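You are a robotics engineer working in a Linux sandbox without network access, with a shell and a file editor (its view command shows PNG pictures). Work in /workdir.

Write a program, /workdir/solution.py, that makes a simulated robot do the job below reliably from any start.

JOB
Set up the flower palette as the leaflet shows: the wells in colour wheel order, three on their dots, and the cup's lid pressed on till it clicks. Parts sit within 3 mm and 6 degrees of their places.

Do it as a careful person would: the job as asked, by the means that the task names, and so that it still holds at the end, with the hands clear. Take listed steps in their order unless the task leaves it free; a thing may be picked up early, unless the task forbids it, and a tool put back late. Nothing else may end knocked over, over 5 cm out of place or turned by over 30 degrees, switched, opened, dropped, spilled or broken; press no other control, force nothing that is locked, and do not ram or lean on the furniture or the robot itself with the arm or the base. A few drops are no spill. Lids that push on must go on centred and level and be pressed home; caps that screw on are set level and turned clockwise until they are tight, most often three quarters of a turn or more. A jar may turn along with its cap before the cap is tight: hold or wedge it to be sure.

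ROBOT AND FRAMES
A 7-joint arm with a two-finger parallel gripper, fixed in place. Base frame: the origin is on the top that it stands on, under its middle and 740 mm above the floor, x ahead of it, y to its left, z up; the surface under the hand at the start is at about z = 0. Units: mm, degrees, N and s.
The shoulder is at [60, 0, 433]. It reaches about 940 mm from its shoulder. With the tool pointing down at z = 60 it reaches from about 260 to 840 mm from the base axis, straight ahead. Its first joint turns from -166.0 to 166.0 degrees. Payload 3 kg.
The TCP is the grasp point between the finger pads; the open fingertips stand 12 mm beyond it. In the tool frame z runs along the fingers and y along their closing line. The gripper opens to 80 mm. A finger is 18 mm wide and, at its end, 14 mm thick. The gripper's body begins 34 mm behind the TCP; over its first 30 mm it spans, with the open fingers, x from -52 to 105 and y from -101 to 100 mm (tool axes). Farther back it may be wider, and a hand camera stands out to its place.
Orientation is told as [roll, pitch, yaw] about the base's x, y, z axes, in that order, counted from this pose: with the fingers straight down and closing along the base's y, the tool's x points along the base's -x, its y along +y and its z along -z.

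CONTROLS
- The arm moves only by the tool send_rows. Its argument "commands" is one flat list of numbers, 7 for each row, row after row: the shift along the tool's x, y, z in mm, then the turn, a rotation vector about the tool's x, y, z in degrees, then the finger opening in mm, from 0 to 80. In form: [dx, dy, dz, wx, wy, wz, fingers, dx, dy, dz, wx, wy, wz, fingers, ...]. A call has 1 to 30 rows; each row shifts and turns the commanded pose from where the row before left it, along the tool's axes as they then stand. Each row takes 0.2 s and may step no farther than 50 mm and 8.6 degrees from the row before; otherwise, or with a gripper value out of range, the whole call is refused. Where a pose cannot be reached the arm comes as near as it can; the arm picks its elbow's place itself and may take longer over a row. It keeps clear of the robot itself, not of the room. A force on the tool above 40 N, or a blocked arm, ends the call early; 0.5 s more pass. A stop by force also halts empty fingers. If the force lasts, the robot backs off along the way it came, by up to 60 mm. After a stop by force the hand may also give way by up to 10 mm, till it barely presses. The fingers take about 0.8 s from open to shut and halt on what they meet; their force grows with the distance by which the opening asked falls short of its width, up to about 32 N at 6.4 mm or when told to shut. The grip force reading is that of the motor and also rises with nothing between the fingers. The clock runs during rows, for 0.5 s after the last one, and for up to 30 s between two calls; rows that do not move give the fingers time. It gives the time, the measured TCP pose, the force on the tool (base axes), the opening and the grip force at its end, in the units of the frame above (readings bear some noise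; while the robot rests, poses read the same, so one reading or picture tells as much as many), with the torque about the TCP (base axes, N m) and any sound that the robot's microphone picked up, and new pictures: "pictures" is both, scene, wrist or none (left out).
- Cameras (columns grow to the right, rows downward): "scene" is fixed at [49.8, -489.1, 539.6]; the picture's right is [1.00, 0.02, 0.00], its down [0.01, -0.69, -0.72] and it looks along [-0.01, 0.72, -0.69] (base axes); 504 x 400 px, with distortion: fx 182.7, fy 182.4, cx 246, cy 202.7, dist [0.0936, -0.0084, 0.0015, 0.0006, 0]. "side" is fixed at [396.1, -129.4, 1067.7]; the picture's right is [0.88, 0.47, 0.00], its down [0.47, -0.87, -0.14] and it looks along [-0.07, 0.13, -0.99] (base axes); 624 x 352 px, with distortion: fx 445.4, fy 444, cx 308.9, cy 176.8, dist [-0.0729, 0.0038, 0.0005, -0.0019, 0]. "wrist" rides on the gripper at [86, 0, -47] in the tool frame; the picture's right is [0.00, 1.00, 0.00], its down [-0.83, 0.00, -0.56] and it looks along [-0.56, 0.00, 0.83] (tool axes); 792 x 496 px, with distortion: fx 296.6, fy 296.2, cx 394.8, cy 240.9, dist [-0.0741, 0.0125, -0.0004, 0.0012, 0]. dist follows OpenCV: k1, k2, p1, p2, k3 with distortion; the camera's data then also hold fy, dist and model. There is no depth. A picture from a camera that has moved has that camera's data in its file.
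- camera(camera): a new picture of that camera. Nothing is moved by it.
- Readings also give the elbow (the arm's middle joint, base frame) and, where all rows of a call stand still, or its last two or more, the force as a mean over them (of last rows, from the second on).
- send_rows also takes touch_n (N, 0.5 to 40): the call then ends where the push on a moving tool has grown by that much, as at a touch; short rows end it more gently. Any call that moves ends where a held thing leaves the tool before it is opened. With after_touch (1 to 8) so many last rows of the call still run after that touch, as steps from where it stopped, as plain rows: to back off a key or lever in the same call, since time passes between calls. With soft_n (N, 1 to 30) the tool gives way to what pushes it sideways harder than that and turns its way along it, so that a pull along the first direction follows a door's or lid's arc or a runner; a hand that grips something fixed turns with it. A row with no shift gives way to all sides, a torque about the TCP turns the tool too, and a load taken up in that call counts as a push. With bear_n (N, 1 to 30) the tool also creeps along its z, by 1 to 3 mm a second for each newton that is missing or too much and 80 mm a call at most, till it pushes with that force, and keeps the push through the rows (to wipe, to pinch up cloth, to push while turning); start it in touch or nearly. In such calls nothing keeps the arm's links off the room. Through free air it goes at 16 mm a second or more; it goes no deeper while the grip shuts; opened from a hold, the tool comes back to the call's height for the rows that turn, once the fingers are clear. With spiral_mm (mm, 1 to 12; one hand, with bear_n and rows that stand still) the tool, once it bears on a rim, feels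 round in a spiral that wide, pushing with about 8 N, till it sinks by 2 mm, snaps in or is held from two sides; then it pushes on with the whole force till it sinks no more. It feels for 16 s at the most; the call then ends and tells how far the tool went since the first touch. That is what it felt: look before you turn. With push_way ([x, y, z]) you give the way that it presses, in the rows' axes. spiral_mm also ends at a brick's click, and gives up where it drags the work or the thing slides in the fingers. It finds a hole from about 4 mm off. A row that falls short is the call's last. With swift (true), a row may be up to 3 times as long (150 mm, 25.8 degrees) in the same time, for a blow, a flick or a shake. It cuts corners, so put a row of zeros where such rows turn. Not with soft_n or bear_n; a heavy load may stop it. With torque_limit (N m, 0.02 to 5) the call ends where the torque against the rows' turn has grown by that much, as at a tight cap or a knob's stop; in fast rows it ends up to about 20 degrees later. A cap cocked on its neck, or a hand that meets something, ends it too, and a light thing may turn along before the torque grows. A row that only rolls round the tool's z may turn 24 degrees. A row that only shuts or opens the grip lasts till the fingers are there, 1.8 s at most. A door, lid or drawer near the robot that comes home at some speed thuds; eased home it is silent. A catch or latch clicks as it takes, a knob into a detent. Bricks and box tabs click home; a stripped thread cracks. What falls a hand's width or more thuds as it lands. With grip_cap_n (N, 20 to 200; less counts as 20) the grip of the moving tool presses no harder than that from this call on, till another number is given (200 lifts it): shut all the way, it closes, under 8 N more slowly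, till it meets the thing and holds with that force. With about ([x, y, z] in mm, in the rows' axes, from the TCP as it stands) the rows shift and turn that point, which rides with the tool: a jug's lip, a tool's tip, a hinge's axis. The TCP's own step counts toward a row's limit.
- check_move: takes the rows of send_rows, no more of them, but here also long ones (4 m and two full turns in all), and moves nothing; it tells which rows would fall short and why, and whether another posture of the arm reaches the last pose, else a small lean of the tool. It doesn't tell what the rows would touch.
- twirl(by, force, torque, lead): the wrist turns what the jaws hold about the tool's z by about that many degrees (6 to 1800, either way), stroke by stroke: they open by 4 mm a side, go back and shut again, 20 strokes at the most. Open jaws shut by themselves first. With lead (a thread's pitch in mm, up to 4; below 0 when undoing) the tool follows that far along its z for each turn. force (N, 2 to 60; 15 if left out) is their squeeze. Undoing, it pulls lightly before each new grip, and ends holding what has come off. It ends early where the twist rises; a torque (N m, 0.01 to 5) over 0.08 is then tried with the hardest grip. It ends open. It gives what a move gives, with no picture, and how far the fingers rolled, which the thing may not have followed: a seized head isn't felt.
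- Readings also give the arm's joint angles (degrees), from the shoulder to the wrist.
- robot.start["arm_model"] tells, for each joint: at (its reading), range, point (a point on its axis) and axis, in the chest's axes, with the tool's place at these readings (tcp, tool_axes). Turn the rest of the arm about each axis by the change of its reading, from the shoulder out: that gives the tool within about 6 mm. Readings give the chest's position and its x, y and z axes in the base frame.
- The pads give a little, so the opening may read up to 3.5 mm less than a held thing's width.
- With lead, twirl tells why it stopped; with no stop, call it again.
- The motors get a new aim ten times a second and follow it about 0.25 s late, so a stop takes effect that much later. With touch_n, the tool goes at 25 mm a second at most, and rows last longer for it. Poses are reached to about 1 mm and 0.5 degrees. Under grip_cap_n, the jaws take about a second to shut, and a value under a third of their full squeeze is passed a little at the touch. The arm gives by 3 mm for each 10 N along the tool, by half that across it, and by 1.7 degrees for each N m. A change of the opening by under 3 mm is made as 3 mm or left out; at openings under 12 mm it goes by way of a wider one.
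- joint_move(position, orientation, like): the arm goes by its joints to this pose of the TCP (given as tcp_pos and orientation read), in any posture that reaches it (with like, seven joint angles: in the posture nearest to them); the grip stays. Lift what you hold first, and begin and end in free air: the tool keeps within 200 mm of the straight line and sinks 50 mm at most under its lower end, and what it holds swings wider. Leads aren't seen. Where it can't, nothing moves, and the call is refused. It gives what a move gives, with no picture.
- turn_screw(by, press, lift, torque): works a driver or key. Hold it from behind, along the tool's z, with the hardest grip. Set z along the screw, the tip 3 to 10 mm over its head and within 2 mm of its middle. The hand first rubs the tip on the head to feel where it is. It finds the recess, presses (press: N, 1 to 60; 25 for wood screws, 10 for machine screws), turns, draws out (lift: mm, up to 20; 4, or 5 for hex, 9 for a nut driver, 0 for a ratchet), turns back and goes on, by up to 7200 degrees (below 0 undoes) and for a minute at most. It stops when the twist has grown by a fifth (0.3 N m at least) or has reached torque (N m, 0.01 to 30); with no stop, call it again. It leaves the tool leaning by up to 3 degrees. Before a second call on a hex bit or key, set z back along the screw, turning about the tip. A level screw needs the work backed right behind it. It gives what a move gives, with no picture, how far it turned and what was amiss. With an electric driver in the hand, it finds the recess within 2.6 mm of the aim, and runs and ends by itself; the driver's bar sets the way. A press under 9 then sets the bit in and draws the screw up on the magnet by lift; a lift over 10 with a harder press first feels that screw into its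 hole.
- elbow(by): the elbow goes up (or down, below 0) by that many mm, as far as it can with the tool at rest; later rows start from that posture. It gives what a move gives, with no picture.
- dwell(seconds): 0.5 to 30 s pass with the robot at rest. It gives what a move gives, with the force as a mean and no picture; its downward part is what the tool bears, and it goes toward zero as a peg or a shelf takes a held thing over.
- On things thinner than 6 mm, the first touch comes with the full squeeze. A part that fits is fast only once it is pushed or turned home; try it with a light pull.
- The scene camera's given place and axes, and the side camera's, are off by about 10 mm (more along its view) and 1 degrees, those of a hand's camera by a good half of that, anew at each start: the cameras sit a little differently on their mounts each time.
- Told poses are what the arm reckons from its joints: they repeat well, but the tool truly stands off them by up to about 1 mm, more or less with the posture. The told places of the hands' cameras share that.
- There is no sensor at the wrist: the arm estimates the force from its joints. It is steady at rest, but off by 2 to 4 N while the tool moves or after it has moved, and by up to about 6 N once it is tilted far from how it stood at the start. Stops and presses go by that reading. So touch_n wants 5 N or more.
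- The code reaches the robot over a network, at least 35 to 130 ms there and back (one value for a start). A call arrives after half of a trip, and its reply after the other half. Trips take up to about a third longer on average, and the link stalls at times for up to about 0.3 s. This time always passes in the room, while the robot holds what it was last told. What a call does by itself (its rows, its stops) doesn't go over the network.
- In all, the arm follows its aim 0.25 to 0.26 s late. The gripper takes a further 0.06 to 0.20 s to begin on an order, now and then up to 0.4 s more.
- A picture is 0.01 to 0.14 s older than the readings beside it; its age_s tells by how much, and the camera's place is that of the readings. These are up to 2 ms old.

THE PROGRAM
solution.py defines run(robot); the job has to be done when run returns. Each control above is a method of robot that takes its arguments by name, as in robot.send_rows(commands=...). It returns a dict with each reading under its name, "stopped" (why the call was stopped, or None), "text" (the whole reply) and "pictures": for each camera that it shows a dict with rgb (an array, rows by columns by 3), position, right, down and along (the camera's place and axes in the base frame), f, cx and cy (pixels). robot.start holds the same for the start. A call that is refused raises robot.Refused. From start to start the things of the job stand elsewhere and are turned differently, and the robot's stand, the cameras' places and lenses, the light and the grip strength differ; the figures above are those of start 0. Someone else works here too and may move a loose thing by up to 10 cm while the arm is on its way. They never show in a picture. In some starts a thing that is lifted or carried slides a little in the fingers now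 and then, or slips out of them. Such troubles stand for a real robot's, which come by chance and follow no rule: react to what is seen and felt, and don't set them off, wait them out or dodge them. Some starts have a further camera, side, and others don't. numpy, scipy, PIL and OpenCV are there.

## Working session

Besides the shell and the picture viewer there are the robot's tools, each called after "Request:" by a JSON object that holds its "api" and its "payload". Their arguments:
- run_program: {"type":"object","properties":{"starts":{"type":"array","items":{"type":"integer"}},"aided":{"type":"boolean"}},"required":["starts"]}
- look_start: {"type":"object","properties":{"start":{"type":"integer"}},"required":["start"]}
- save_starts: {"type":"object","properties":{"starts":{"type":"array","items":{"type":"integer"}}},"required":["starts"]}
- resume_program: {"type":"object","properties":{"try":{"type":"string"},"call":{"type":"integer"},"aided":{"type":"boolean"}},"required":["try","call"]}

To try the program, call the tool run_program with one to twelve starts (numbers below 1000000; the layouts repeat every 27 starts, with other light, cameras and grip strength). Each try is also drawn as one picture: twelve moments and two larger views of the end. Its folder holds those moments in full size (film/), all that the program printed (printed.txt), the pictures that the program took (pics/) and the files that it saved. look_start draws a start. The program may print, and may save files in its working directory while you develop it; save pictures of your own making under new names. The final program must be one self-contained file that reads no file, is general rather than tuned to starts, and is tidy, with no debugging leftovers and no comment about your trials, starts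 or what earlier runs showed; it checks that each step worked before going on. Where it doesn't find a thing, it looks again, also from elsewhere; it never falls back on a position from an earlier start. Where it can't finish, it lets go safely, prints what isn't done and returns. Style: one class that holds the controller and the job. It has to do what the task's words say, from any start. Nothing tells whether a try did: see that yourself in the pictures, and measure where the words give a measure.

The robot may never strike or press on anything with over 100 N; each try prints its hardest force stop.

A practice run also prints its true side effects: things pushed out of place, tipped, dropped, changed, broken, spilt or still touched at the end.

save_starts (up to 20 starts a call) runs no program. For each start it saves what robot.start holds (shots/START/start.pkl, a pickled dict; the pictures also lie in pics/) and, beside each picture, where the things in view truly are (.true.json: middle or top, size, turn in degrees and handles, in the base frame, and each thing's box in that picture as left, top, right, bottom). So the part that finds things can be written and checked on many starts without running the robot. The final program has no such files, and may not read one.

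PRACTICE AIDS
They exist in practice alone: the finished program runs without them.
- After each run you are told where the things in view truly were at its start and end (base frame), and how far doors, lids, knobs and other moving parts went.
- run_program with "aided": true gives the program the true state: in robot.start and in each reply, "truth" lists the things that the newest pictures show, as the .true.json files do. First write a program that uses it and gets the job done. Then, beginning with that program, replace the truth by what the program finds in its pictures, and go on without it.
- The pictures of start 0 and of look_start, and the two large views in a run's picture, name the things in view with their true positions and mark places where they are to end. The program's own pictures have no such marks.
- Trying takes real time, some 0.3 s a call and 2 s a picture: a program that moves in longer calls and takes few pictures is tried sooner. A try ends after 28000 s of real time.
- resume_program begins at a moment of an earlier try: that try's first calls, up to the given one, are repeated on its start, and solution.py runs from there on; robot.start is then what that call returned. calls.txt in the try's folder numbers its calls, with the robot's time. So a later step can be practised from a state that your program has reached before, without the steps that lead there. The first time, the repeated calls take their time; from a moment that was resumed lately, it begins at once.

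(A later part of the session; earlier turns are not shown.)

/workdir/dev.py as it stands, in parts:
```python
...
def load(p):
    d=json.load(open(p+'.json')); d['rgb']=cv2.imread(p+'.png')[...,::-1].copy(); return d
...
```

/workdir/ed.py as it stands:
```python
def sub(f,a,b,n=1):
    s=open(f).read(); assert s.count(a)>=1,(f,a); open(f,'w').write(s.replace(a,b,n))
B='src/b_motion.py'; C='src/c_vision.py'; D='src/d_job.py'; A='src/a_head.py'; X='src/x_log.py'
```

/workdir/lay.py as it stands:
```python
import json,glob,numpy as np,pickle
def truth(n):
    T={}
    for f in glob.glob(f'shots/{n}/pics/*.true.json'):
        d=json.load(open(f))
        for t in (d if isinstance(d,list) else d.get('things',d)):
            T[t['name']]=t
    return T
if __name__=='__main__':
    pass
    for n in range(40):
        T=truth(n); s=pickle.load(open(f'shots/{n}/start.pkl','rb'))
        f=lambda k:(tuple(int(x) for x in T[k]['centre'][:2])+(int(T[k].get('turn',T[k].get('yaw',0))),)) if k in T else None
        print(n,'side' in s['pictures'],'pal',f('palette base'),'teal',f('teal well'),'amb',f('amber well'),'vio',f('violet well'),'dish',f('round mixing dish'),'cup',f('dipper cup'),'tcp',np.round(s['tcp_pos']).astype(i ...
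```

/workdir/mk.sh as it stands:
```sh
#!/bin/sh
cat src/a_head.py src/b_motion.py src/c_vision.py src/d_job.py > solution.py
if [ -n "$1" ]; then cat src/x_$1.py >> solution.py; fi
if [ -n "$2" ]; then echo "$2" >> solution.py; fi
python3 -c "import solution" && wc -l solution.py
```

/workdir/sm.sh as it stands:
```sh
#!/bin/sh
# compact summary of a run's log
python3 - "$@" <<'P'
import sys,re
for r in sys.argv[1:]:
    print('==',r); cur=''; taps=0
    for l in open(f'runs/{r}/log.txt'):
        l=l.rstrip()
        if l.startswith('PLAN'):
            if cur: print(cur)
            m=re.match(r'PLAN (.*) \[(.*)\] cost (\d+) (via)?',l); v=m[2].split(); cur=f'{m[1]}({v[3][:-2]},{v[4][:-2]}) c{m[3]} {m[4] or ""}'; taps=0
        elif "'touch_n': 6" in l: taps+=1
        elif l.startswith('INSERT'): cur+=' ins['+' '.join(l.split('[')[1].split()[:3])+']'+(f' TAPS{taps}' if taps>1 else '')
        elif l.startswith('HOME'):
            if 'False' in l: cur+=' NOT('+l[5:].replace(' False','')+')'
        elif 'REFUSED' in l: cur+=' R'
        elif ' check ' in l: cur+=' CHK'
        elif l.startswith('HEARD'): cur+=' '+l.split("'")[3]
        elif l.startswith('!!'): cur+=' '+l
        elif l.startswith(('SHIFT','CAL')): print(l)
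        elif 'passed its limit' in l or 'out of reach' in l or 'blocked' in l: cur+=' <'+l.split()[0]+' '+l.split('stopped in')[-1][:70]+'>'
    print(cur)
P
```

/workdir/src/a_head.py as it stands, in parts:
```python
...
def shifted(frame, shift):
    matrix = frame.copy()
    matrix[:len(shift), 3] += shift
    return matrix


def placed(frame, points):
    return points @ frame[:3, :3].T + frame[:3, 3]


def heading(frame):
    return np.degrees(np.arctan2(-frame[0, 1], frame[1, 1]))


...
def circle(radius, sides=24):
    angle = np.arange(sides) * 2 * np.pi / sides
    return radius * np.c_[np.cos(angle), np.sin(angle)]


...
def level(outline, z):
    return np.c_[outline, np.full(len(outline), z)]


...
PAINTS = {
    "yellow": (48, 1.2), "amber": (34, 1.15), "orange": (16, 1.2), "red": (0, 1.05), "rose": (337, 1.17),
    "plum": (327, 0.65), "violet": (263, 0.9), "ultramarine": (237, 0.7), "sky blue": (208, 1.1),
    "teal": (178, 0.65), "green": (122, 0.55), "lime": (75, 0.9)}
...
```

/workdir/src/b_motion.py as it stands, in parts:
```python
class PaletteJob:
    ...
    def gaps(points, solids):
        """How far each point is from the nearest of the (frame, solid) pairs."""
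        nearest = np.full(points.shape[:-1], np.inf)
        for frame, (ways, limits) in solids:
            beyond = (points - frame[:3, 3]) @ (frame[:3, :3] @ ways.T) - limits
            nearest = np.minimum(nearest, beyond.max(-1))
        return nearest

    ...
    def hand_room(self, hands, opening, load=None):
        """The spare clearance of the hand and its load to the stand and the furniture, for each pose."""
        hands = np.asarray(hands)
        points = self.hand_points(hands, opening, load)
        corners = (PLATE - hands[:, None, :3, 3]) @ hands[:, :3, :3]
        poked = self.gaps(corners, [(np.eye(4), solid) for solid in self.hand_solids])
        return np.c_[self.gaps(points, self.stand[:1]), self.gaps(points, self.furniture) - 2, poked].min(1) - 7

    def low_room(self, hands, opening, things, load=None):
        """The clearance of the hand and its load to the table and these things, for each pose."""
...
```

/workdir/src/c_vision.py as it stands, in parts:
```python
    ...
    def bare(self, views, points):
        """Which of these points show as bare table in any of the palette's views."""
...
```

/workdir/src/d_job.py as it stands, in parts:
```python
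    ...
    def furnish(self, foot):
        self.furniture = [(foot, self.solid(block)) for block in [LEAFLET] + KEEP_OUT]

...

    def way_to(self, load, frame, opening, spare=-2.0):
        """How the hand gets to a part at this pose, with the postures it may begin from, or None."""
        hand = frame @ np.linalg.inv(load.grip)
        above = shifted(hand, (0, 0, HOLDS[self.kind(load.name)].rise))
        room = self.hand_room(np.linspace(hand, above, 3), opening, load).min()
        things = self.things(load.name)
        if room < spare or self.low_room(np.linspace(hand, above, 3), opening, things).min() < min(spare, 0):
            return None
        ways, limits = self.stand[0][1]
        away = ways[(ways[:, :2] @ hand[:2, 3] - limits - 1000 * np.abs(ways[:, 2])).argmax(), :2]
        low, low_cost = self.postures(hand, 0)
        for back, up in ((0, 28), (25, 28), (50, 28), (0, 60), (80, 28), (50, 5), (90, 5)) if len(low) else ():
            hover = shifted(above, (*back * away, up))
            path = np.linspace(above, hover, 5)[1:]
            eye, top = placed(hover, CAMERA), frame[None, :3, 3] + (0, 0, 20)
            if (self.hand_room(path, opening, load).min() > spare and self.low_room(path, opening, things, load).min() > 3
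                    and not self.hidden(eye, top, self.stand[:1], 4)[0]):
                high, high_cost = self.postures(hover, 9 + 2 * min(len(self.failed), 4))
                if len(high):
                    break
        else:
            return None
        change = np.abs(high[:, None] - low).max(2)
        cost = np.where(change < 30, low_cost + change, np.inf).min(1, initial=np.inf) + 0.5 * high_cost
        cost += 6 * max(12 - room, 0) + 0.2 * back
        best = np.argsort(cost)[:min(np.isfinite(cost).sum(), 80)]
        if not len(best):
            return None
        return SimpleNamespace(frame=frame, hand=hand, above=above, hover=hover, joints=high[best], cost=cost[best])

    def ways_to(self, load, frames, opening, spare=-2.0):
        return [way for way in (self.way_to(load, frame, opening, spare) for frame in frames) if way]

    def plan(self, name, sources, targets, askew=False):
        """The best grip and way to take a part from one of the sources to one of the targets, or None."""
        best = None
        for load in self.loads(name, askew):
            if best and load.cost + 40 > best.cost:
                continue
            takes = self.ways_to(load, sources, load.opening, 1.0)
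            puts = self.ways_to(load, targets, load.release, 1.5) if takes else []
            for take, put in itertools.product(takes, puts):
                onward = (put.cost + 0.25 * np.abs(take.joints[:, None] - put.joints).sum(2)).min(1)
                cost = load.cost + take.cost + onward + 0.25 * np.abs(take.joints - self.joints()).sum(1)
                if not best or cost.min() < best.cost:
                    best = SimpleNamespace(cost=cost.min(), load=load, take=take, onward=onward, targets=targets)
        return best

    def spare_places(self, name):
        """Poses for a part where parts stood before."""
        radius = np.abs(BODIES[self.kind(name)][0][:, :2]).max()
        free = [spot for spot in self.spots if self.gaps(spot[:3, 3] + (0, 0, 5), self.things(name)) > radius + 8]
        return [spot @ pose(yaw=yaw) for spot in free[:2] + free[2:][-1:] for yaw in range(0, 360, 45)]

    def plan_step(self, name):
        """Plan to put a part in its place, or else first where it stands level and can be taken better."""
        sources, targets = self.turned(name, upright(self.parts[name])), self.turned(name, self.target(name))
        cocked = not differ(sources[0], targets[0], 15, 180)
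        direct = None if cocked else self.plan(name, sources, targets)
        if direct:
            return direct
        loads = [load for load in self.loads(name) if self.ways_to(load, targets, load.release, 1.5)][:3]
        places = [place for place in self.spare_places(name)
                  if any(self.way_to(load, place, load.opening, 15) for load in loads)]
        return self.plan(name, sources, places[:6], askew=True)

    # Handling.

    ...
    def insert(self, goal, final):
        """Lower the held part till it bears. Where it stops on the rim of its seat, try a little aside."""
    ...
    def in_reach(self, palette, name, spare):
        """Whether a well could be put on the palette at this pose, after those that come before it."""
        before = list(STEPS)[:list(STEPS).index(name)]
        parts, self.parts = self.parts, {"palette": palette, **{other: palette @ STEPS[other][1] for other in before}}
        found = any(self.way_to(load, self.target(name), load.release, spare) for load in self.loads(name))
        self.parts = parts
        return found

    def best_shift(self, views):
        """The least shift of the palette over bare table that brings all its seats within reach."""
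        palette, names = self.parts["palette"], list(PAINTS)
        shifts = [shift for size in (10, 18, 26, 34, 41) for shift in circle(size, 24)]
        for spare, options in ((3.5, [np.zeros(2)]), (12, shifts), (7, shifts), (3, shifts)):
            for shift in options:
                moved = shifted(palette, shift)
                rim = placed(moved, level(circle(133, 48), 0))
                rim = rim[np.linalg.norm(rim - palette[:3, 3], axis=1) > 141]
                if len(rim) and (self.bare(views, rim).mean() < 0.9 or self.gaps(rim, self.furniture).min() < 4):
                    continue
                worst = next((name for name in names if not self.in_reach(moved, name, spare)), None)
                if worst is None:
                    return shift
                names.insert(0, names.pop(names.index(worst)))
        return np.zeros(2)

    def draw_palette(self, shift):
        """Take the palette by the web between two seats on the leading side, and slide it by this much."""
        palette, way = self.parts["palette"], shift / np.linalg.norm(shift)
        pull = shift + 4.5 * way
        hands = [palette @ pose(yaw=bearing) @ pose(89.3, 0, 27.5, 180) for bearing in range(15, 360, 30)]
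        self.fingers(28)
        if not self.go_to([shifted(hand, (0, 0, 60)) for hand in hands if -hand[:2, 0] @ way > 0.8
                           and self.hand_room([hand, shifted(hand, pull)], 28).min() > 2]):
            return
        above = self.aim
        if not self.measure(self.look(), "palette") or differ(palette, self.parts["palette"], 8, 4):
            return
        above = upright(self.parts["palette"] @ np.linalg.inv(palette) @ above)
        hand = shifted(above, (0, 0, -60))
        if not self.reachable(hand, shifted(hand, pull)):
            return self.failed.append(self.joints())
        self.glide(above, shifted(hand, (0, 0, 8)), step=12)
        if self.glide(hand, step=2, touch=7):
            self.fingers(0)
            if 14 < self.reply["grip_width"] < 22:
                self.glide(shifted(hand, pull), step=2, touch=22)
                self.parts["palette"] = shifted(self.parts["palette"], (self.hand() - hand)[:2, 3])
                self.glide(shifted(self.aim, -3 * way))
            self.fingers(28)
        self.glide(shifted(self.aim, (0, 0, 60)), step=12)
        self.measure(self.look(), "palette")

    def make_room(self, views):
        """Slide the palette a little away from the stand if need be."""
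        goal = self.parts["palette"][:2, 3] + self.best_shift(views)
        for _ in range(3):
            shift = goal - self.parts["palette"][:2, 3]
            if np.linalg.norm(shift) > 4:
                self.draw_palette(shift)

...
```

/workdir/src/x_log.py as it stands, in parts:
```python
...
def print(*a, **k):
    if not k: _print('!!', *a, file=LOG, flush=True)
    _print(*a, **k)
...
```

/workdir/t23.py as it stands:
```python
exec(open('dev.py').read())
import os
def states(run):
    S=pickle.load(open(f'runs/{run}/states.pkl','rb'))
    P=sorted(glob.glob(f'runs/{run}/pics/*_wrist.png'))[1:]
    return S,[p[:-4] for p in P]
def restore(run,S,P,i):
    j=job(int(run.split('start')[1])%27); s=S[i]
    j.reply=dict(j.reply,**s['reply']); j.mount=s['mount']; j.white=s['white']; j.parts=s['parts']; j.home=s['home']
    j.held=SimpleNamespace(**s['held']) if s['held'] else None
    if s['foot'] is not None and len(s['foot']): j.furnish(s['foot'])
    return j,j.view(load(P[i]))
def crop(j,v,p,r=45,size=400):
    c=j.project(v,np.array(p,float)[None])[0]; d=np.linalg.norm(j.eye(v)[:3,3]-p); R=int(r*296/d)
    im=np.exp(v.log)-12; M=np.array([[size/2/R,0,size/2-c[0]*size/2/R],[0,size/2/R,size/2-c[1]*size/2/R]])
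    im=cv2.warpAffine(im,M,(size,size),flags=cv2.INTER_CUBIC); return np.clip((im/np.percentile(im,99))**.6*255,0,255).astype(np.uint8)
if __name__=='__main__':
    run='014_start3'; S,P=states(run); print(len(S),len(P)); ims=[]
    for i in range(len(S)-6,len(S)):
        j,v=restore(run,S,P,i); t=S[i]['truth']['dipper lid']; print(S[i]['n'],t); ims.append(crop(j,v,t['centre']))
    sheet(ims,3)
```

```bash
cd /workdir; grep -h FOOT runs/01*_start19/log.txt; cat > t32.py <<'E'
exec(open('t23.py').read().split("if __name__")[0])
run='019_start19'
S,P=states(run); s=S[7]
views=[]
for i in range(1,7):
    j,v=restore(run,S,P,i); views.append(v)
j,v=restore(run,S,P,7); j.furnish(S[9]['foot']); pal=j.parts['palette']; print(pal[:3,3],heading(pal))
for size in (18,26,34,41):
    row=[]
    for k,shift in enumerate(circle(size,24)):
        if not (k>=16 or k<=2): continue
        moved=shifted(pal,shift); rim=placed(moved,level(circle(133,48),0)); rim=rim[np.linalg.norm(rim-pal[:3,3],axis=1)>141]
        sp=next((x for x in (12,7,3,1.5) if all(j.in_reach(moved,n,x) for n in ('plum','violet','ultramarine','rose','sky blue'))),0)
        row.append('%d:%g b%.2f g%.0f'%(k*15,sp,j.bare(views,rim).mean(),j.gaps(rim,j.furniture).min()))
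    print(size,' | '.join(row))
E
python3 t32.py
```

```text
FOOT [145.0 -0.0 0.0 0.0 0.0 0.0] [1.00 1.00 1.00]
FOOT [165.6 -0.0 0.0 -2.0 0.0 0.0] [1.02 1.00 0.98]
FOOT [145.0 0.0 0.0 0.0 0.0 0.0] [1.00 1.00 1.00]
FOOT [165.6 -0.0 0.0 -2.0 0.0 0.0] [1.02 1.00 0.98]
FOOT [145.0 0.0 0.0 0.0 0.0 0.0] [1.00 1.00 1.00]
FOOT [165.6 -0.0 0.0 -2.1 0.0 0.0] [1.02 1.00 0.98]
FOOT [145.0 0.0 0.0 0.0 0.0 0.0] [1.00 1.00 1.00]
FOOT [165.7 0.0 0.0 -2.1 0.0 0.0] [1.02 1.00 0.98]
[ 2.20248213e+02 -1.93942475e+02 -2.78881757e-02] -42.52336233633746
18 0:0 b1.00 g20 | 15:0 b1.00 g24 | 30:0 b1.00 g30 | 240:0 b1.00 g31 | 255:0 b1.00 g24 | 270:0 b1.00 g20 | 285:0 b1.00 g17 | 300:0 b1.00 g15 | 315:0 b1.00 g15 | 330:0 b1.00 g15 | 345:0 b1.00 g17
26 0:0 b1.00 g14 | 15:0 b1.00 g20 | 30:0 b1.00 g26 | 240:0 b1.00 g27 | 255:0 b1.00 g20 | 270:0 b1.00 g14 | 285:0 b1.00 g10 | 300:0 b1.00 g8 | 315:3 b1.00 g7 | 330:0 b1.00 g8 | 345:0 b1.00 g10
34 0:0 b1.00 g8 | 15:0 b1.00 g16 | 30:0 b1.00 g24 | 240:0 b1.00 g24 | 255:0 b1.00 g16 | 270:0 b1.00 g9 | 285:0 b1.00 g3 | 300:3 b1.00 g0 | 315:3 b0.91 g0 | 330:3 b1.00 g0 | 345:0 b1.00 g3
41 0:0 b1.00 g4 | 15:0 b1.00 g12 | 30:0 b0.87 g22 | 240:0 b1.00 g22 | 255:0 b1.00 g12 | 270:0 b1.00 g4 | 285:0 b0.87 g0 | 300:7 b0.78 g0 | 315:12 b0.78 g0 | 330:7 b0.78 g0 | 345:1.5 b0.87 g0
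```

```bash
cd /workdir; cat >> ed.py <<'E'
def between(f,a,b,new):
    s=open(f).read(); i=s.index(a); k=s.index(b,i); open(f,'w').write(s[:i]+new+s[k:])
E
cat > e2.py <<'E'
from ed import *
between(D,'    def best_shift(','    def draw_palette(','''    def free_shifts(self, views):
        """The palette's shifts over bare table, least first, each with what it gains in distance from the stand."""
        centre = self.parts["palette"][:3, 3]
        for size in range(10, 43, 4):
            for shift in level(circle(size, 24), 0):
                gain = np.diff(self.gaps(centre + np.array([(0, 0, 85), shift + (0, 0, 85)]), self.stand[:1]))[0]
                rim = centre + shift + level(circle(133, 48), 0)
                rim = rim[np.linalg.norm(rim - centre, axis=1) > 141]
                if gain > 0.6 * size and self.gaps(rim, self.furniture).min() > 2 and self.bare(views, rim).mean() > 0.8:
                    yield gain, shift[:2]

    def best_shift(self, views):
        """The least shift of the palette that brings all its seats within reach, or else the best there is."""
        none, names = [(0, np.zeros(2))], list(PAINTS)
        shifts = none + list(self.free_shifts(views))
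        for spare, options in ((4, none), (12, shifts), (7, shifts), (4, shifts)):
            for _, shift in options:
                moved = shifted(self.parts["palette"], shift)
                worst = next((name for name in names if not self.in_reach(moved, name, spare)), None)
                if worst is None:
                    return shift
                names.insert(0, names.pop(names.index(worst)))
        return max(shifts, key=lambda option: option[0])[1]

''')
sub(D,"if np.linalg.norm(shift) > 4:","if np.linalg.norm(shift) > 3:")
sub(D,"def way_to(self, load, frame, opening, spare=-2.0):","def way_to(self, load, frame, opening, spare=-4.0):")
sub(D,"def ways_to(self, load, frames, opening, spare=-2.0):","def ways_to(self, load, frames, opening, spare=-4.0):")
sub(D,'''        room = self.hand_room(np.linspace(hand, above, 3), opening, load).min()
        things = self.things(load.name)
        if room < spare or self.low_room(np.linspace(hand, above, 3), opening, things).min() < min(spare, 0):
''','''        descent, things = np.linspace(hand, above, 3), self.things(load.name)
        room = self.hand_room(descent, opening, load).min()
        if room < spare or self.low_room(descent, opening, things).min() < min(spare / 2, 0):
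''')
sub(D,"def plan(self, name, sources, targets, askew=False):","def plan(self, name, sources, targets, spare, askew=False):")
sub(D,"self.ways_to(load, sources, load.opening, 1.0)","self.ways_to(load, sources, load.opening, spare)")
sub(D,"self.ways_to(load, targets, load.release, 1.5) if takes","self.ways_to(load, targets, load.release, spare) if takes")
between(D,'        direct = None if cocked','    # Handling.','''        for spare in (1.5, -1.5):
            plan = None if cocked else self.plan(name, sources, targets, spare)
            if not plan:
                loads = [load for load in self.loads(name) if self.ways_to(load, targets, load.release, spare)][:3]
                places = [place for place in self.spare_places(name)
                          if any(self.way_to(load, place, load.opening, 15) for load in loads)]
                plan = self.plan(name, sources, places[:6], spare, askew=True)
            if plan:
                return plan
        return None

''')
E
python3 e2.py && ./mk.sh log && (for n in 4 19; do python3 mock.py $n > /tmp/m$n.txt 2>&1 & done; wait; cat /tmp/m4.txt /tmp/m19.txt)
```

```text
1288 solution.py
== 4
The palette is set up.
  t 550 calls 363 pics 130 cpu 16 ['cal6', 'shift18', 'amber:via(180,30)']
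== 19
The palette is set up.
  t 521 calls 343 pics 125 cpu 15 ['cal6', 'shift26', 'unreach', 'unreach']
```

Request:
{"api": "run_program", "payload": {"starts": [4,5,10,19,12,13,14,15], "aided": true}}

```text
start 4: the program ran to its end; ended at 607 s after 438 calls; force stops 0; side effects: none; picture: runs/024_start4/film.png
truly, at the start (base frame, mm): palette base middle [280.0, 120.0, 10.0], turned -90.0 degrees; yellow well middle [300.0, 405.0, 14.0], turned -102.0 degrees; amber well middle [172.0, -180.0, 14.0], turned -97.0 degrees; orange well middle [214.0, 360.0, 14.0], turned 151.0 degrees; red well middle [386.0, 331.0, 14.0], turned -91.0 degrees; rose well middle [300.0, 479.0, 14.0], turned -79.0 degrees; plum well middle [386.0, 479.0, 14.0], turned -92.0 degrees; violet well middle [163.0, -253.0, 14.0], turned -87.0 degrees; ultramarine well middle [214.0, 479.0, 14.0], turned -93.0 degrees; sky blue well middle [300.0, 331.0, 14.0], turned -81.0 degrees; teal well middle [181.0, -106.0, 14.0], turned -101.0 degrees; green well middle [107.0, 379.0, 10.0], turned -107.0 degrees; lime well middle [386.0, 405.0, 14.0], turned -95.0 degrees; round mixing dish middle [308.0, -144.0, 17.0], turned 83.0 degrees; dipper cup middle [254.0, -256.0, 27.0], turned 83.0 degrees; dipper lid middle [337.0, -266.0, 17.0], turned 83.0 degrees
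truly, at the end (base frame, mm): palette base middle [301.0, 121.0, 10.0], turned -91.0 degrees; yellow well middle [395.0, 120.0, 24.0], turned -90.0 degrees; amber well middle [382.0, 73.0, 24.0], turned -121.0 degrees; orange well middle [347.0, 39.0, 24.0], turned -152.0 degrees; red well middle [301.0, 27.0, 24.0], turned 179.0 degrees; rose well middle [254.0, 40.0, 24.0], turned 150.0 degrees; plum well middle [220.0, 75.0, 24.0], turned 120.0 degrees; violet well middle [208.0, 121.0, 24.0], turned 90.0 degrees; ultramarine well middle [220.0, 169.0, 24.0], turned 60.0 degrees; sky blue well middle [255.0, 202.0, 24.0], turned 30.0 degrees; teal well middle [303.0, 214.0, 24.0], turned -1.0 degrees; green well middle [350.0, 203.0, 24.0], turned -31.0 degrees; lime well middle [383.0, 167.0, 24.0], turned -61.0 degrees; round mixing dish middle [301.0, 121.0, 27.0], turned 142.0 degrees; dipper cup middle [300.0, 121.0, 41.0], turned 172.0 degrees; dipper lid middle [300.0, 121.0, 70.0], turned -163.0 degrees
A step didn't work: the lime well stands differently than it seemed.
The palette is set up.
t 607.1 calls 438

start 5: the program ran to its end; ended at 502 s after 383 calls; force stops 0; side effects: none; picture: runs/024_start5/film.png
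truly, at the start (base frame, mm): palette base middle [363.0, -42.0, 10.0], turned -136.0 degrees; yellow well middle [569.0, 145.0, 14.0], turned -147.0 degrees; amber well middle [98.0, -198.0, 14.0], turned -140.0 degrees; orange well middle [377.0, 233.0, 10.0], turned -39.0 degrees; red well middle [578.0, 32.0, 14.0], turned -136.0 degrees; rose well middle [622.0, 197.0, 14.0], turned -124.0 degrees; plum well middle [682.0, 136.0, 14.0], turned -137.0 degrees; violet well middle [41.0, -245.0, 14.0], turned -130.0 degrees; ultramarine well middle [561.0, 258.0, 14.0], turned -138.0 degrees; sky blue well middle [517.0, 93.0, 14.0], turned -126.0 degrees; teal well middle [155.0, -151.0, 14.0], turned -144.0 degrees; green well middle [456.0, 153.0, 14.0], turned -127.0 degrees; lime well middle [630.0, 84.0, 14.0], turned -140.0 degrees; round mixing dish middle [222.0, -266.0, 17.0], turned 40.0 degrees; dipper cup middle [106.0, -310.0, 27.0], turned 40.0 degrees; dipper lid middle [159.0, -374.0, 17.0], turned 40.0 degrees
truly, at the end (base frame, mm): palette base middle [363.0, -42.0, 10.0], turned -136.0 degrees; yellow well middle [429.0, -110.0, 24.0], turned -136.0 degrees; amber well middle [385.0, -133.0, 24.0], turned -165.0 degrees; orange well middle [337.0, -133.0, 24.0], turned 165.0 degrees; red well middle [296.0, -107.0, 24.0], turned 134.0 degrees; rose well middle [272.0, -65.0, 24.0], turned 104.0 degrees; plum well middle [273.0, -16.0, 24.0], turned 74.0 degrees; violet well middle [297.0, 26.0, 24.0], turned 44.0 degrees; ultramarine well middle [340.0, 49.0, 24.0], turned 14.0 degrees; sky blue well middle [389.0, 47.0, 24.0], turned -16.0 degrees; teal well middle [430.0, 22.0, 24.0], turned -46.0 degrees; green well middle [454.0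, -20.0, 24.0], turned -76.0 degrees; lime well middle [452.0, -68.0, 24.0], turned -106.0 degrees; round mixing dish middle [362.0, -43.0, 27.0], turned 84.0 degrees; dipper cup middle [361.0, -44.0, 41.0], turned 114.0 degrees; dipper lid middle [361.0, -44.0, 70.0], turned 143.0 degrees
A step didn't work: the yellow well stands differently than it seemed.
A step didn't work: the lime well stands differently than it seemed.
The palette is set up.
t 502.1 calls 383

start 10: the program ran to its end; ended at 605 s after 462 calls; force stops 0; side effects: none; picture: runs/024_start10/film.png
truly, at the start (base frame, mm): palette base middle [291.0, 159.0, 10.0], turned -91.0 degrees; yellow well middle [296.0, 457.0, 14.0], turned -105.0 degrees; amber well middle [191.0, -123.0, 14.0], turned -91.0 degrees; orange well middle [95.0, 434.0, 10.0], turned 146.0 degrees; red well middle [378.0, 378.0, 14.0], turned -94.0 degrees; rose well middle [301.0, 530.0, 14.0], turned -82.0 degrees; plum well middle [386.0, 525.0, 14.0], turned -95.0 degrees; violet well middle [190.0, -197.0, 14.0], turned -81.0 degrees; ultramarine well middle [215.0, 535.0, 14.0], turned -96.0 degrees; sky blue well middle [292.0, 383.0, 14.0], turned -84.0 degrees; teal well middle [193.0, -49.0, 14.0], turned -95.0 degrees; green well middle [211.0, 442.0, 14.0], turned -168.0 degrees; lime well middle [382.0, 452.0, 14.0], turned -98.0 degrees; round mixing dish middle [324.0, -74.0, 17.0], turned 89.0 degrees; dipper cup middle [281.0, -191.0, 27.0], turned 89.0 degrees; dipper lid middle [364.0, -193.0, 17.0], turned 89.0 degrees
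truly, at the end (base frame, mm): palette base middle [305.0, 157.0, 10.0], turned -91.0 degrees; yellow well middle [399.0, 155.0, 24.0], turned -91.0 degrees; amber well middle [385.0, 109.0, 24.0], turned -121.0 degrees; orange well middle [351.0, 75.0, 24.0], turned -151.0 degrees; red well middle [303.0, 63.0, 24.0], turned 178.0 degrees; rose well middle [257.0, 77.0, 24.0], turned 149.0 degrees; plum well middle [223.0, 112.0, 24.0], turned 119.0 degrees; violet well middle [211.0, 159.0, 24.0], turned 89.0 degrees; ultramarine well middle [225.0, 206.0, 24.0], turned 59.0 degrees; sky blue well middle [260.0, 239.0, 24.0], turned 29.0 degrees; teal well middle [307.0, 252.0, 24.0], turned -1.0 degrees; green well middle [354.0, 237.0, 24.0], turned -31.0 degrees; lime well middle [387.0, 202.0, 24.0], turned -61.0 degrees; round mixing dish middle [305.0, 158.0, 27.0], turned 119.0 degrees; dipper cup middle [305.0, 158.0, 41.0], turned 149.0 degrees; dipper lid middle [305.0, 158.0, 70.0], turned 178.0 degrees
A step didn't work: the way to the plum well's place has changed.
A step didn't work: something is in the way below the hand.
The palette is set up.
t 605.3 calls 462

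start 19: the program ran to its end; ended at 516 s after 382 calls; force stops 1, the hardest at 54 N; side effects: none; picture: runs/024_start19/film.png
truly, at the start (base frame, mm): palette base middle [220.0, -194.0, 10.0], turned -133.0 degrees; yellow well middle [428.0, 3.0, 14.0], turned -147.0 degrees; amber well middle [-84.0, -325.0, 14.0], turned -131.0 degrees; orange well middle [277.0, 147.0, 10.0], turned -81.0 degrees; red well middle [436.0, -110.0, 14.0], turned -136.0 degrees; rose well middle [480.0, 56.0, 14.0], turned -124.0 degrees; plum well middle [541.0, -5.0, 14.0], turned -137.0 degrees; violet well middle [-132.0, -381.0, 14.0], turned -121.0 degrees; ultramarine well middle [419.0, 117.0, 14.0], turned -138.0 degrees; sky blue well middle [375.0, -49.0, 14.0], turned -126.0 degrees; teal well middle [-35.0, -269.0, 14.0], turned -135.0 degrees; green well middle [315.0, 12.0, 14.0], turned -127.0 degrees; lime well middle [489.0, -57.0, 14.0], turned -140.0 degrees; round mixing dish middle [50.0, -371.0, 17.0], turned 49.0 degrees; dipper cup middle [-58.0, -434.0, 27.0], turned 49.0 degrees; dipper lid middle [5.0, -488.0, 17.0], turned 49.0 degrees
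truly, at the end (base frame, mm): palette base middle [230.0, -204.0, 10.0], turned -133.0 degrees; yellow well middle [298.0, -268.0, 24.0], turned -133.0 degrees; amber well middle [257.0, -293.0, 24.0], turned -163.0 degrees; orange well middle [209.0, -296.0, 24.0], turned 167.0 degrees; red well middle [166.0, -272.0, 24.0], turned 137.0 degrees; rose well middle [140.0, -231.0, 24.0], turned 107.0 degrees; plum well middle [541.0, -5.0, 14.0], turned -137.0 degrees; violet well middle [161.0, -140.0, 24.0], turned 48.0 degrees; ultramarine well middle [419.0, 117.0, 14.0], turned -138.0 degrees; sky blue well middle [251.0, -113.0, 24.0], turned -13.0 degrees; teal well middle [294.0, -135.0, 24.0], turned -43.0 degrees; green well middle [320.0, -177.0, 24.0], turned -73.0 degrees; lime well middle [322.0, -224.0, 24.0], turned -103.0 degrees; round mixing dish middle [230.0, -205.0, 27.0], turned 96.0 degrees; dipper cup middle [231.0, -204.0, 41.0], turned 96.0 degrees; dipper lid middle [231.0, -204.0, 70.0], turned 156.0 degrees
The hand has no way to take the plum well to its place.
The hand has no way to take the ultramarine well to its place.
The hand has no way to take the plum well to its place.
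The hand has no way to take the ultramarine well to its place.
The hand has no way to take the plum well to its place.
The hand has no way to take the ultramarine well to its place.
Not in place: plum well, ultramarine well.
t 515.7 calls 382

start 12: the program ran to its end; ended at 646 s after 518 calls; force stops 0; side effects: none; picture: runs/024_start12/film.png
truly, at the start (base frame, mm): palette base middle [361.0, -60.0, 10.0], turned -133.0 degrees; yellow well middle [569.0, 145.0, 14.0], turned -147.0 degrees; amber well middle [52.0, -223.0, 14.0], turned -128.0 degrees; orange well middle [483.0, 218.0, 14.0], turned 116.0 degrees; red well middle [578.0, 32.0, 14.0], turned -136.0 degrees; rose well middle [622.0, 197.0, 14.0], turned -124.0 degrees; plum well middle [682.0, 136.0, 14.0], turned -137.0 degrees; violet well middle [7.0, -281.0, 14.0], turned -118.0 degrees; ultramarine well middle [561.0, 258.0, 14.0], turned -138.0 degrees; sky blue well middle [517.0, 93.0, 14.0], turned -126.0 degrees; teal well middle [98.0, -164.0, 14.0], turned -132.0 degrees; green well middle [378.0, 216.0, 10.0], turned -13.0 degrees; lime well middle [630.0, 84.0, 14.0], turned -140.0 degrees; round mixing dish middle [188.0, -262.0, 17.0], turned 52.0 degrees; dipper cup middle [83.0, -331.0, 27.0], turned 52.0 degrees; dipper lid middle [149.0, -382.0, 17.0], turned 52.0 degrees
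truly, at the end (base frame, mm): palette base middle [361.0, -60.0, 10.0], turned -133.0 degrees; yellow well middle [429.0, -123.0, 24.0], turned -133.0 degrees; amber well middle [388.0, -149.0, 24.0], turned -163.0 degrees; orange well middle [339.0, -151.0, 24.0], turned 166.0 degrees; red well middle [296.0, -129.0, 24.0], turned 137.0 degrees; rose well middle [271.0, -87.0, 24.0], turned 108.0 degrees; plum well middle [270.0, -38.0, 24.0], turned 77.0 degrees; violet well middle [292.0, 5.0, 24.0], turned 47.0 degrees; ultramarine well middle [333.0, 30.0, 24.0], turned 17.0 degrees; sky blue well middle [381.0, 32.0, 24.0], turned -13.0 degrees; teal well middle [425.0, 9.0, 24.0], turned -43.0 degrees; green well middle [450.0, -33.0, 24.0], turned -74.0 degrees; lime well middle [452.0, -81.0, 24.0], turned -103.0 degrees; round mixing dish middle [361.0, -60.0, 27.0], turned 99.0 degrees; dipper cup middle [360.0, -60.0, 41.0], turned 129.0 degrees; dipper lid middle [360.0, -60.0, 70.0], turned 158.0 degrees
A step didn't work: the red well was not where it had been.
A step didn't work: the rose well stands differently than it seemed.
A step didn't work: the plum well stands differently than it seemed.
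A step didn't work: something is in the way below the hand.
A step didn't work: something is in the way below the hand.
A step didn't work: something is in the way below the hand.
A step didn't work: the ultramarine well stands differently than it seemed.
A step didn't work: the sky blue well stands differently than it seemed.
A step didn't work: the lime well stands differently than it seemed.
The palette is set up.
t 646.4 calls 518

start 13: the program ran to its end; ended at 527 s after 405 calls; force stops 0; side effects: none; picture: runs/024_start13/film.png
truly, at the start (base frame, mm): palette base middle [404.0, -11.0, 10.0], turned -133.0 degrees; yellow well middle [605.0, 180.0, 14.0], turned -147.0 degrees; amber well middle [131.0, -152.0, 14.0], turned -146.0 degrees; orange well middle [496.0, 360.0, 10.0], turned -44.0 degrees; red well middle [613.0, 67.0, 14.0], turned -136.0 degrees; rose well middle [657.0, 232.0, 14.0], turned -124.0 degrees; plum well middle [718.0, 172.0, 14.0], turned -137.0 degrees; violet well middle [70.0, -193.0, 14.0], turned -136.0 degrees; ultramarine well middle [596.0, 293.0, 14.0], turned -138.0 degrees; sky blue well middle [552.0, 128.0, 14.0], turned -126.0 degrees; teal well middle [193.0, -111.0, 14.0], turned -150.0 degrees; green well middle [491.0, 189.0, 14.0], turned -127.0 degrees; lime well middle [665.0, 119.0, 14.0], turned -140.0 degrees; round mixing dish middle [248.0, -232.0, 17.0], turned 34.0 degrees; dipper cup middle [127.0, -264.0, 27.0], turned 34.0 degrees; dipper lid middle [174.0, -333.0, 17.0], turned 34.0 degrees
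truly, at the end (base frame, mm): palette base middle [404.0, -11.0, 10.0], turned -133.0 degrees; yellow well middle [471.0, -75.0, 24.0], turned -133.0 degrees; amber well middle [431.0, -102.0, 24.0], turned -163.0 degrees; orange well middle [382.0, -102.0, 24.0], turned 167.0 degrees; red well middle [338.0, -80.0, 24.0], turned 137.0 degrees; rose well middle [314.0, -38.0, 24.0], turned 107.0 degrees; plum well middle [313.0, 10.0, 24.0], turned 77.0 degrees; violet well middle [335.0, 53.0, 24.0], turned 47.0 degrees; ultramarine well middle [376.0, 79.0, 24.0], turned 17.0 degrees; sky blue well middle [425.0, 80.0, 24.0], turned -13.0 degrees; teal well middle [468.0, 57.0, 24.0], turned -43.0 degrees; green well middle [493.0, 16.0, 24.0], turned -73.0 degrees; lime well middle [495.0, -33.0, 24.0], turned -103.0 degrees; round mixing dish middle [403.0, -11.0, 27.0], turned 80.0 degrees; dipper cup middle [404.0, -12.0, 41.0], turned 111.0 degrees; dipper lid middle [404.0, -12.0, 70.0], turned 111.0 degrees
The palette is set up.
t 526.7 calls 405

start 14: the program ran to its end; ended at 510 s after 398 calls; force stops 0; side effects: none; picture: runs/024_start14/film.png
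truly, at the start (base frame, mm): palette base middle [302.0, 119.0, 10.0], turned -95.0 degrees; yellow well middle [300.0, 405.0, 14.0], turned -102.0 degrees; amber well middle [195.0, -225.0, 14.0], turned -76.0 degrees; orange well middle [119.0, 358.0, 10.0], turned -160.0 degrees; red well middle [386.0, 331.0, 14.0], turned -91.0 degrees; rose well middle [300.0, 479.0, 14.0], turned -79.0 degrees; plum well middle [386.0, 479.0, 14.0], turned -92.0 degrees; violet well middle [214.0, -297.0, 14.0], turned -66.0 degrees; ultramarine well middle [214.0, 479.0, 14.0], turned -93.0 degrees; sky blue well middle [300.0, 331.0, 14.0], turned -81.0 degrees; teal well middle [177.0, -154.0, 14.0], turned -80.0 degrees; green well middle [219.0, 360.0, 14.0], turned 125.0 degrees; lime well middle [386.0, 405.0, 14.0], turned -95.0 degrees; round mixing dish middle [309.0, -142.0, 17.0], turned 104.0 degrees; dipper cup middle [300.0, -267.0, 27.0], turned 104.0 degrees; dipper lid middle [380.0, -246.0, 17.0], turned 104.0 degrees
truly, at the end (base frame, mm): palette base middle [302.0, 119.0, 10.0], turned -95.0 degrees; yellow well middle [395.0, 112.0, 24.0], turned -95.0 degrees; amber well middle [379.0, 66.0, 24.0], turned -125.0 degrees; orange well middle [342.0, 35.0, 24.0], turned -154.0 degrees; red well middle [295.0, 26.0, 24.0], turned 176.0 degrees; rose well middle [249.0, 41.0, 24.0], turned 145.0 degrees; plum well middle [217.0, 78.0, 24.0], turned 116.0 degrees; violet well middle [208.0, 127.0, 24.0], turned 86.0 degrees; ultramarine well middle [224.0, 173.0, 24.0], turned 56.0 degrees; sky blue well middle [262.0, 203.0, 24.0], turned 26.0 degrees; teal well middle [309.0, 213.0, 24.0], turned -4.0 degrees; green well middle [355.0, 197.0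, 24.0], turned -35.0 degrees; lime well middle [386.0, 160.0, 24.0], turned -64.0 degrees; round mixing dish middle [302.0, 120.0, 27.0], turned 160.0 degrees; dipper cup middle [303.0, 120.0, 41.0], turned -170.0 degrees; dipper lid middle [303.0, 120.0, 70.0], turned -141.0 degrees
A step didn't work: the lid stands differently than it seemed.
The palette is set up.
t 510.2 calls 398

start 15: the program ran to its end; ended at 501 s after 385 calls; force stops 0; side effects: none; picture: runs/024_start15/film.png
truly, at the start (base frame, mm): palette base middle [292.0, -114.0, 10.0], turned -134.0 degrees; yellow well middle [499.0, 74.0, 14.0], turned -147.0 degrees; amber well middle [-7.0, -270.0, 14.0], turned -135.0 degrees; orange well middle [404.0, 212.0, 10.0], turned -139.0 degrees; red well middle [507.0, -39.0, 14.0], turned -136.0 degrees; rose well middle [551.0, 126.0, 14.0], turned -124.0 degrees; plum well middle [612.0, 66.0, 14.0], turned -137.0 degrees; violet well middle [-60.0, -323.0, 14.0], turned -125.0 degrees; ultramarine well middle [490.0, 187.0, 14.0], turned -138.0 degrees; sky blue well middle [446.0, 22.0, 14.0], turned -126.0 degrees; teal well middle [45.0, -218.0, 14.0], turned -139.0 degrees; green well middle [448.0, 137.0, 14.0], turned -97.0 degrees; lime well middle [559.0, 13.0, 14.0], turned -140.0 degrees; round mixing dish middle [122.0, -327.0, 17.0], turned 45.0 degrees; dipper cup middle [10.0, -381.0, 27.0], turned 45.0 degrees; dipper lid middle [69.0, -440.0, 17.0], turned 45.0 degrees
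truly, at the end (base frame, mm): palette base middle [305.0, -114.0, 10.0], turned -135.0 degrees; yellow well middle [371.0, -180.0, 24.0], turned -135.0 degrees; amber well middle [329.0, -204.0, 24.0], turned -165.0 degrees; orange well middle [282.0, -205.0, 24.0], turned 165.0 degrees; red well middle [238.0, -182.0, 24.0], turned 135.0 degrees; rose well middle [213.0, -139.0, 24.0], turned 105.0 degrees; plum well middle [214.0, -91.0, 24.0], turned 75.0 degrees; violet well middle [238.0, -48.0, 24.0], turned 45.0 degrees; ultramarine well middle [280.0, -24.0, 24.0], turned 15.0 degrees; sky blue well middle [328.0, -23.0, 24.0], turned -14.0 degrees; teal well middle [370.0, -47.0, 24.0], turned -44.0 degrees; green well middle [395.0, -89.0, 24.0], turned -74.0 degrees; lime well middle [395.0, -138.0, 24.0], turned -105.0 degrees; round mixing dish middle [305.0, -114.0, 27.0], turned 90.0 degrees; dipper cup middle [306.0, -115.0, 41.0], turned 120.0 degrees; dipper lid middle [306.0, -115.0, 70.0], turned -30.0 degrees
The palette is set up.
t 500.6 calls 385
```

```bash
cd /workdir; sed -n '/SHIFT/,/^PLAN/p' runs/024_start19/log.txt | cut -c1-230; ./sm.sh 024_start12 024_start10 | sed "s/A step didn't work//g" | cut -c1-200
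```

```text
SHIFT [21.2 -21.2]
  15 s t28.6 [278.3 -168.9 162.1] F [-1 -1 0] w28.3 q [-41 4 9 163 -33 37 -14]   
  16 j t30.4 [299.1 -235.1 87.4] F [-1 1 -0] w28.3 q [-45 25 -2 161 -9 -6 -10]   
  17 s t31.2 [299.4 -235.2 87.8] F [-1 0 0] w28.3 q [-45 25 -2 161 -9 -6 -10] {'pictures': 'wrist'}  
    match palette q0.53 d [0.2 0.1 -0.3 -0.0 0.0 -0.0] tilt 0 err [0.4 0.2 -0.3 0.5]
  19 s t33.3 [299.5 -235.1 35.3] F [-0 1 0] w28.3 q [-43 37 -3 156 -8 -13 -10]   
  20 s t34.9 [299.8 -235.1 27.0] F [0 0 0] w28.3 q [-43 39 -3 155 -8 -14 -10] {'touch_n': 7}  
  21 s t35.9 [299.9 -234.8 27.0] F [1 2 1] w17.9 q [-43 39 -3 155 -8 -14 -10]   
  22 s t38.0 [305.2 -240.7 27.0] F [4 -2 -0] w17.8 q [-43 39 -3 154 -8 -13 -10] {'touch_n': 22} stopped in row 8: touch 
  23 s t38.8 [304.0 -238.9 26.9] F [5 -2 1] w17.8 q [-43 39 -3 154 -8 -14 -10]   
  24 s t40.3 [304.0 -238.9 26.8] F [-1 2 1] w27.8 q [-43 39 -3 154 -8 -14 -10]   
  25 s t42.1 [301.5 -237.1 86.8] F [-0 1 0] w27.8 q [-44 25 -2 161 -9 -6 -10]   
  26 s t42.9 [301.6 -237.3 86.7] F [-0 1 0] w27.8 q [-44 25 -2 161 -9 -6 -10] {'pictures': 'wrist'}  
    match palette q0.52 d [-1.7 0.1 -0.2 -0.1 -0.0 0.0] tilt 0 err [-0.2 -0.3 -0.5 0.4]
  27 s t43.9 [301.6 -237.3 86.7] F [-0 1 0] w27.8 q [-44 25 -2 161 -9 -6 -10]   
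  28 j t44.7 [304.1 -239.5 86.6] F [-1 1 -0] w27.8 q [-44 25 -2 160 -9 -6 -10]   
  29 s t45.6 [303.9 -239.5 86.6] F [-1 1 -0] w27.8 q [-44 25 -2 160 -9 -6 -10] {'pictures': 'wrist'}  
    match palette q0.52 d [-0.1 0.1 -0.1 0.1 -0.0 0.0] tilt 0 err [-0.2 -0.2 -0.5 0.5]
  31 s t47.7 [303.9 -239.8 35.1] F [-0 2 0] w27.8 q [-43 37 -3 155 -8 -13 -10]   
  32 s t49.3 [303.6 -239.4 27.2] F [-1 1 0] w27.8 q [-43 39 -3 154 -8 -14 -10] {'touch_n': 7}  
  33 s t50.3 [303.8 -239.2 27.2] F [-0 2 0] w17.7 q [-43 39 -3 154 -8 -14 -10]   
  34 s t52.0 [306.6 -242.2 26.8] F [0 -1 -0] w17.8 q [-43 39 -3 154 -8 -12 -10] {'touch_n': 22} stopped in row 5: touch 
  35 s t52.8 [305.3 -240.0 26.8] F [6 -2 0] w17.8 q [-43 39 -3 154 -8 -14 -10]   
  36 s t54.2 [305.2 -239.9 26.8] F [-1 1 0] w27.8 q [-43 39 -3 154 -8 -14 -10]   
  37 s t56.0 [302.8 -238.2 86.9] F [-1 1 -1] w27.8 q [-44 25 -2 160 -9 -6 -10]   
  38 s t56.8 [302.8 -238.3 86.7] F [-1 1 -1] w27.8 q [-44 25 -2 160 -9 -6 -10] {'pictures': 'wrist'}  
    match palette q0.52 d [-1.8 0.2 -0.1 0.0 -0.1 -0.1] tilt 0 err [0.2 -0.6 -0.6 0.5]
  39 s t57.8 [302.8 -238.3 86.8] F [-1 1 -1] w27.8 q [-44 25 -2 160 -9 -6 -10]   
  40 j t58.6 [305.2 -240.2 86.8] F [-2 1 -0] w27.8 q [-44 25 -2 160 -9 -5 -10]   
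  41 s t59.4 [305.2 -240.3 86.9] F [-2 1 -0] w27.8 q [-44 25 -2 160 -9 -5 -10] {'pictures': 'wrist'}  
    match palette q0.53 d [-0.3 -0.1 0.2 0.0 0.0 -0.0] tilt 0 err [-0.1 -0.5 -0.4 0.5]
  43 s t61.5 [304.8 -240.3 35.0] F [-0 1 1] w27.8 q [-43 37 -3 155 -8 -12 -10]   
  44 s t63.2 [305.5 -240.8 26.7] F [0 0 -0] w27.8 q [-43 39 -3 154 -8 -13 -10] {'touch_n': 7}  
  45 s t64.4 [305.6 -240.4 26.7] F [1 3 0] w17.8 q [-43 39 -3 154 -8 -13 -10]   
  46 s t66.3 [309.6 -245.9 26.9] F [2 -0 0] w17.8 q [-43 39 -3 153 -8 -12 -10] {'touch_n': 22} stopped in row 7: the force on the tool passed its limit at 54 N (the readings are from after the stop) 
  47 s t67.1 [309.2 -245.5 26.9] F [6 -4 -0] w17.8 q [-43 39 -3 153 -8 -12 -10]   
  48 s t68.5 [309.1 -245.4 26.9] F [-1 1 0] w27.8 q [-43 39 -3 153 -8 -12 -10]   
  49 s t70.3 [306.6 -242.6 86.7] F [-0 0 -1] w27.8 q [-45 25 -2 160 -9 -5 -10]   
  50 s t71.1 [306.7 -242.9 86.6] F [-0 0 -1] w27.8 q [-45 25 -2 160 -9 -5 -10] {'pictures': 'wrist'}  
    match palette q0.52 d [-0.4 0.3 -0.1 -0.5 -0.0 0.0] tilt 0 err [0.2 -0.1 -0.5 0.1]
PLAN dish [-2.1 0.0 28.9 0.0 -20.0 0.0] cost 109  0.8s
== 024_start12
CAL 6 [-4.07 -3.17 10.48 0.05 -0.01 0.12] [362.1 -60.1 -0.0 -43.2 0.0 0.0]
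SHIFT [0.0 0.0]
dish(0,-20) c149  ins[0.4 0.1 0.5]
yellow(180,0) c95  ins[-0.5 0.4 0.3]
amber(180,-24) c261  ins[-0.4 -0.4 0.7]
orange(0,0) c126  ins[-0.5 -0.3 3.3]
red(0,-12) c172  !! : the red well was not where it had been.
red(0,-12) c155  ins[-0.7 0.1 0.4]
rose(0,-12) c252  !! : the rose well stands differently than it seemed.
rose(0,-12) c207  ins[-0.4 -0.3 2.3]
plum(0,-24) c279  !! : the plum well stands differently than it seemed.
plum(-110,25) c321 via ins[-0.4 0.3 0.0]
plum(180,0) c312  R ins[-1.9 -0.6 16.5] !! : something is in the way below the hand. ins[-0.7 -0.2 10.6] !! : something is in the way below the hand. ins[-0.2 0.1 8.7] !! : something is in the way bel
plum(180,0) c176  ins[-0.4 -0.2 0.3]
violet(0,-24) c291  ins[-0.5 0.0 0.1]
ultramarine(180,0) c235  !! : the ultramarine well stands differently than it seemed.
ultramarine(180,0) c181  ins[0.1 -0.4 1.3]
sky blue(180,0) c160  !! : the sky blue well stands differently than it seemed.
sky blue(180,0) c130  ins[-0.0 -0.1 0.8]
teal(135,-30) c279 via ins[-0.3 0.0 -0.8]
teal(180,-30) c138  ins[0.1 -0.0 1.1]
green(180,0) c97  ins[-0.1 0.1 0.4]
lime(180,0) c99  !! : the lime well stands differently than it seemed.
lime(180,0) c63  ins[-0.4 -0.3 0.4]
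cup(0,-20) c109  ins[0.1 0.0 0.1]
lid(0,0) c149  ins[-0.6 0.4 0.8] snap !! The palette is set up. !! t 646.4 calls 518
== 024_start10
CAL 6 [-5.13 3.09 -13.82 -0.57 0.28 0.27] [291.2 157.8 0.0 -0.8 0.0 0.0]
SHIFT [14.0 0.0]
dish(0,-20) c107  ins[0.2 -0.3 0.6]
yellow(180,0) c96  ins[-0.8 -0.4 2.5]
amber(180,-24) c366  ins[-0.3 -0.1 0.9]
orange(0,0) c148  ins[-0.6 -0.1 0.4]
red(0,-12) c200  ins[-0.3 0.1 0.3]
rose(0,-30) c280  ins[-0.2 0.0 1.6]
plum(0,-30) c263  !! : the way to the plum well's place has changed. ins[-0.1 -0.4 6.9] !! : something is in the way below the hand. ins[0.4 -0.2 3.1]
plum(0,-30) c132  ins[-0.5 -0.1 0.0]
violet(135,-30) c198 via ins[-0.2 0.2 -0.1]
violet(0,-30) c291  ins[0.5 -0.1 0.6]
ultramarine(0,-24) c352  ins[-0.0 0.3 2.7]
sky blue(180,0) c216  ins[-0.1 -0.2 0.9]
teal(180,-35) c288  ins[-0.9 0.0 0.3]
green(0,0) c126  ins[-0.1 -0.1 3.1]
lime(180,0) c146  ins[-0.5 0.5 0.6]
cup(0,-20) c123  ins[-0.5 -0.3 0.4]
lid(0,0) c185  ins[2.0 -0.7 2.9] TAPS6 snap !! The palette is set up. !! t 605.3 calls 462
```

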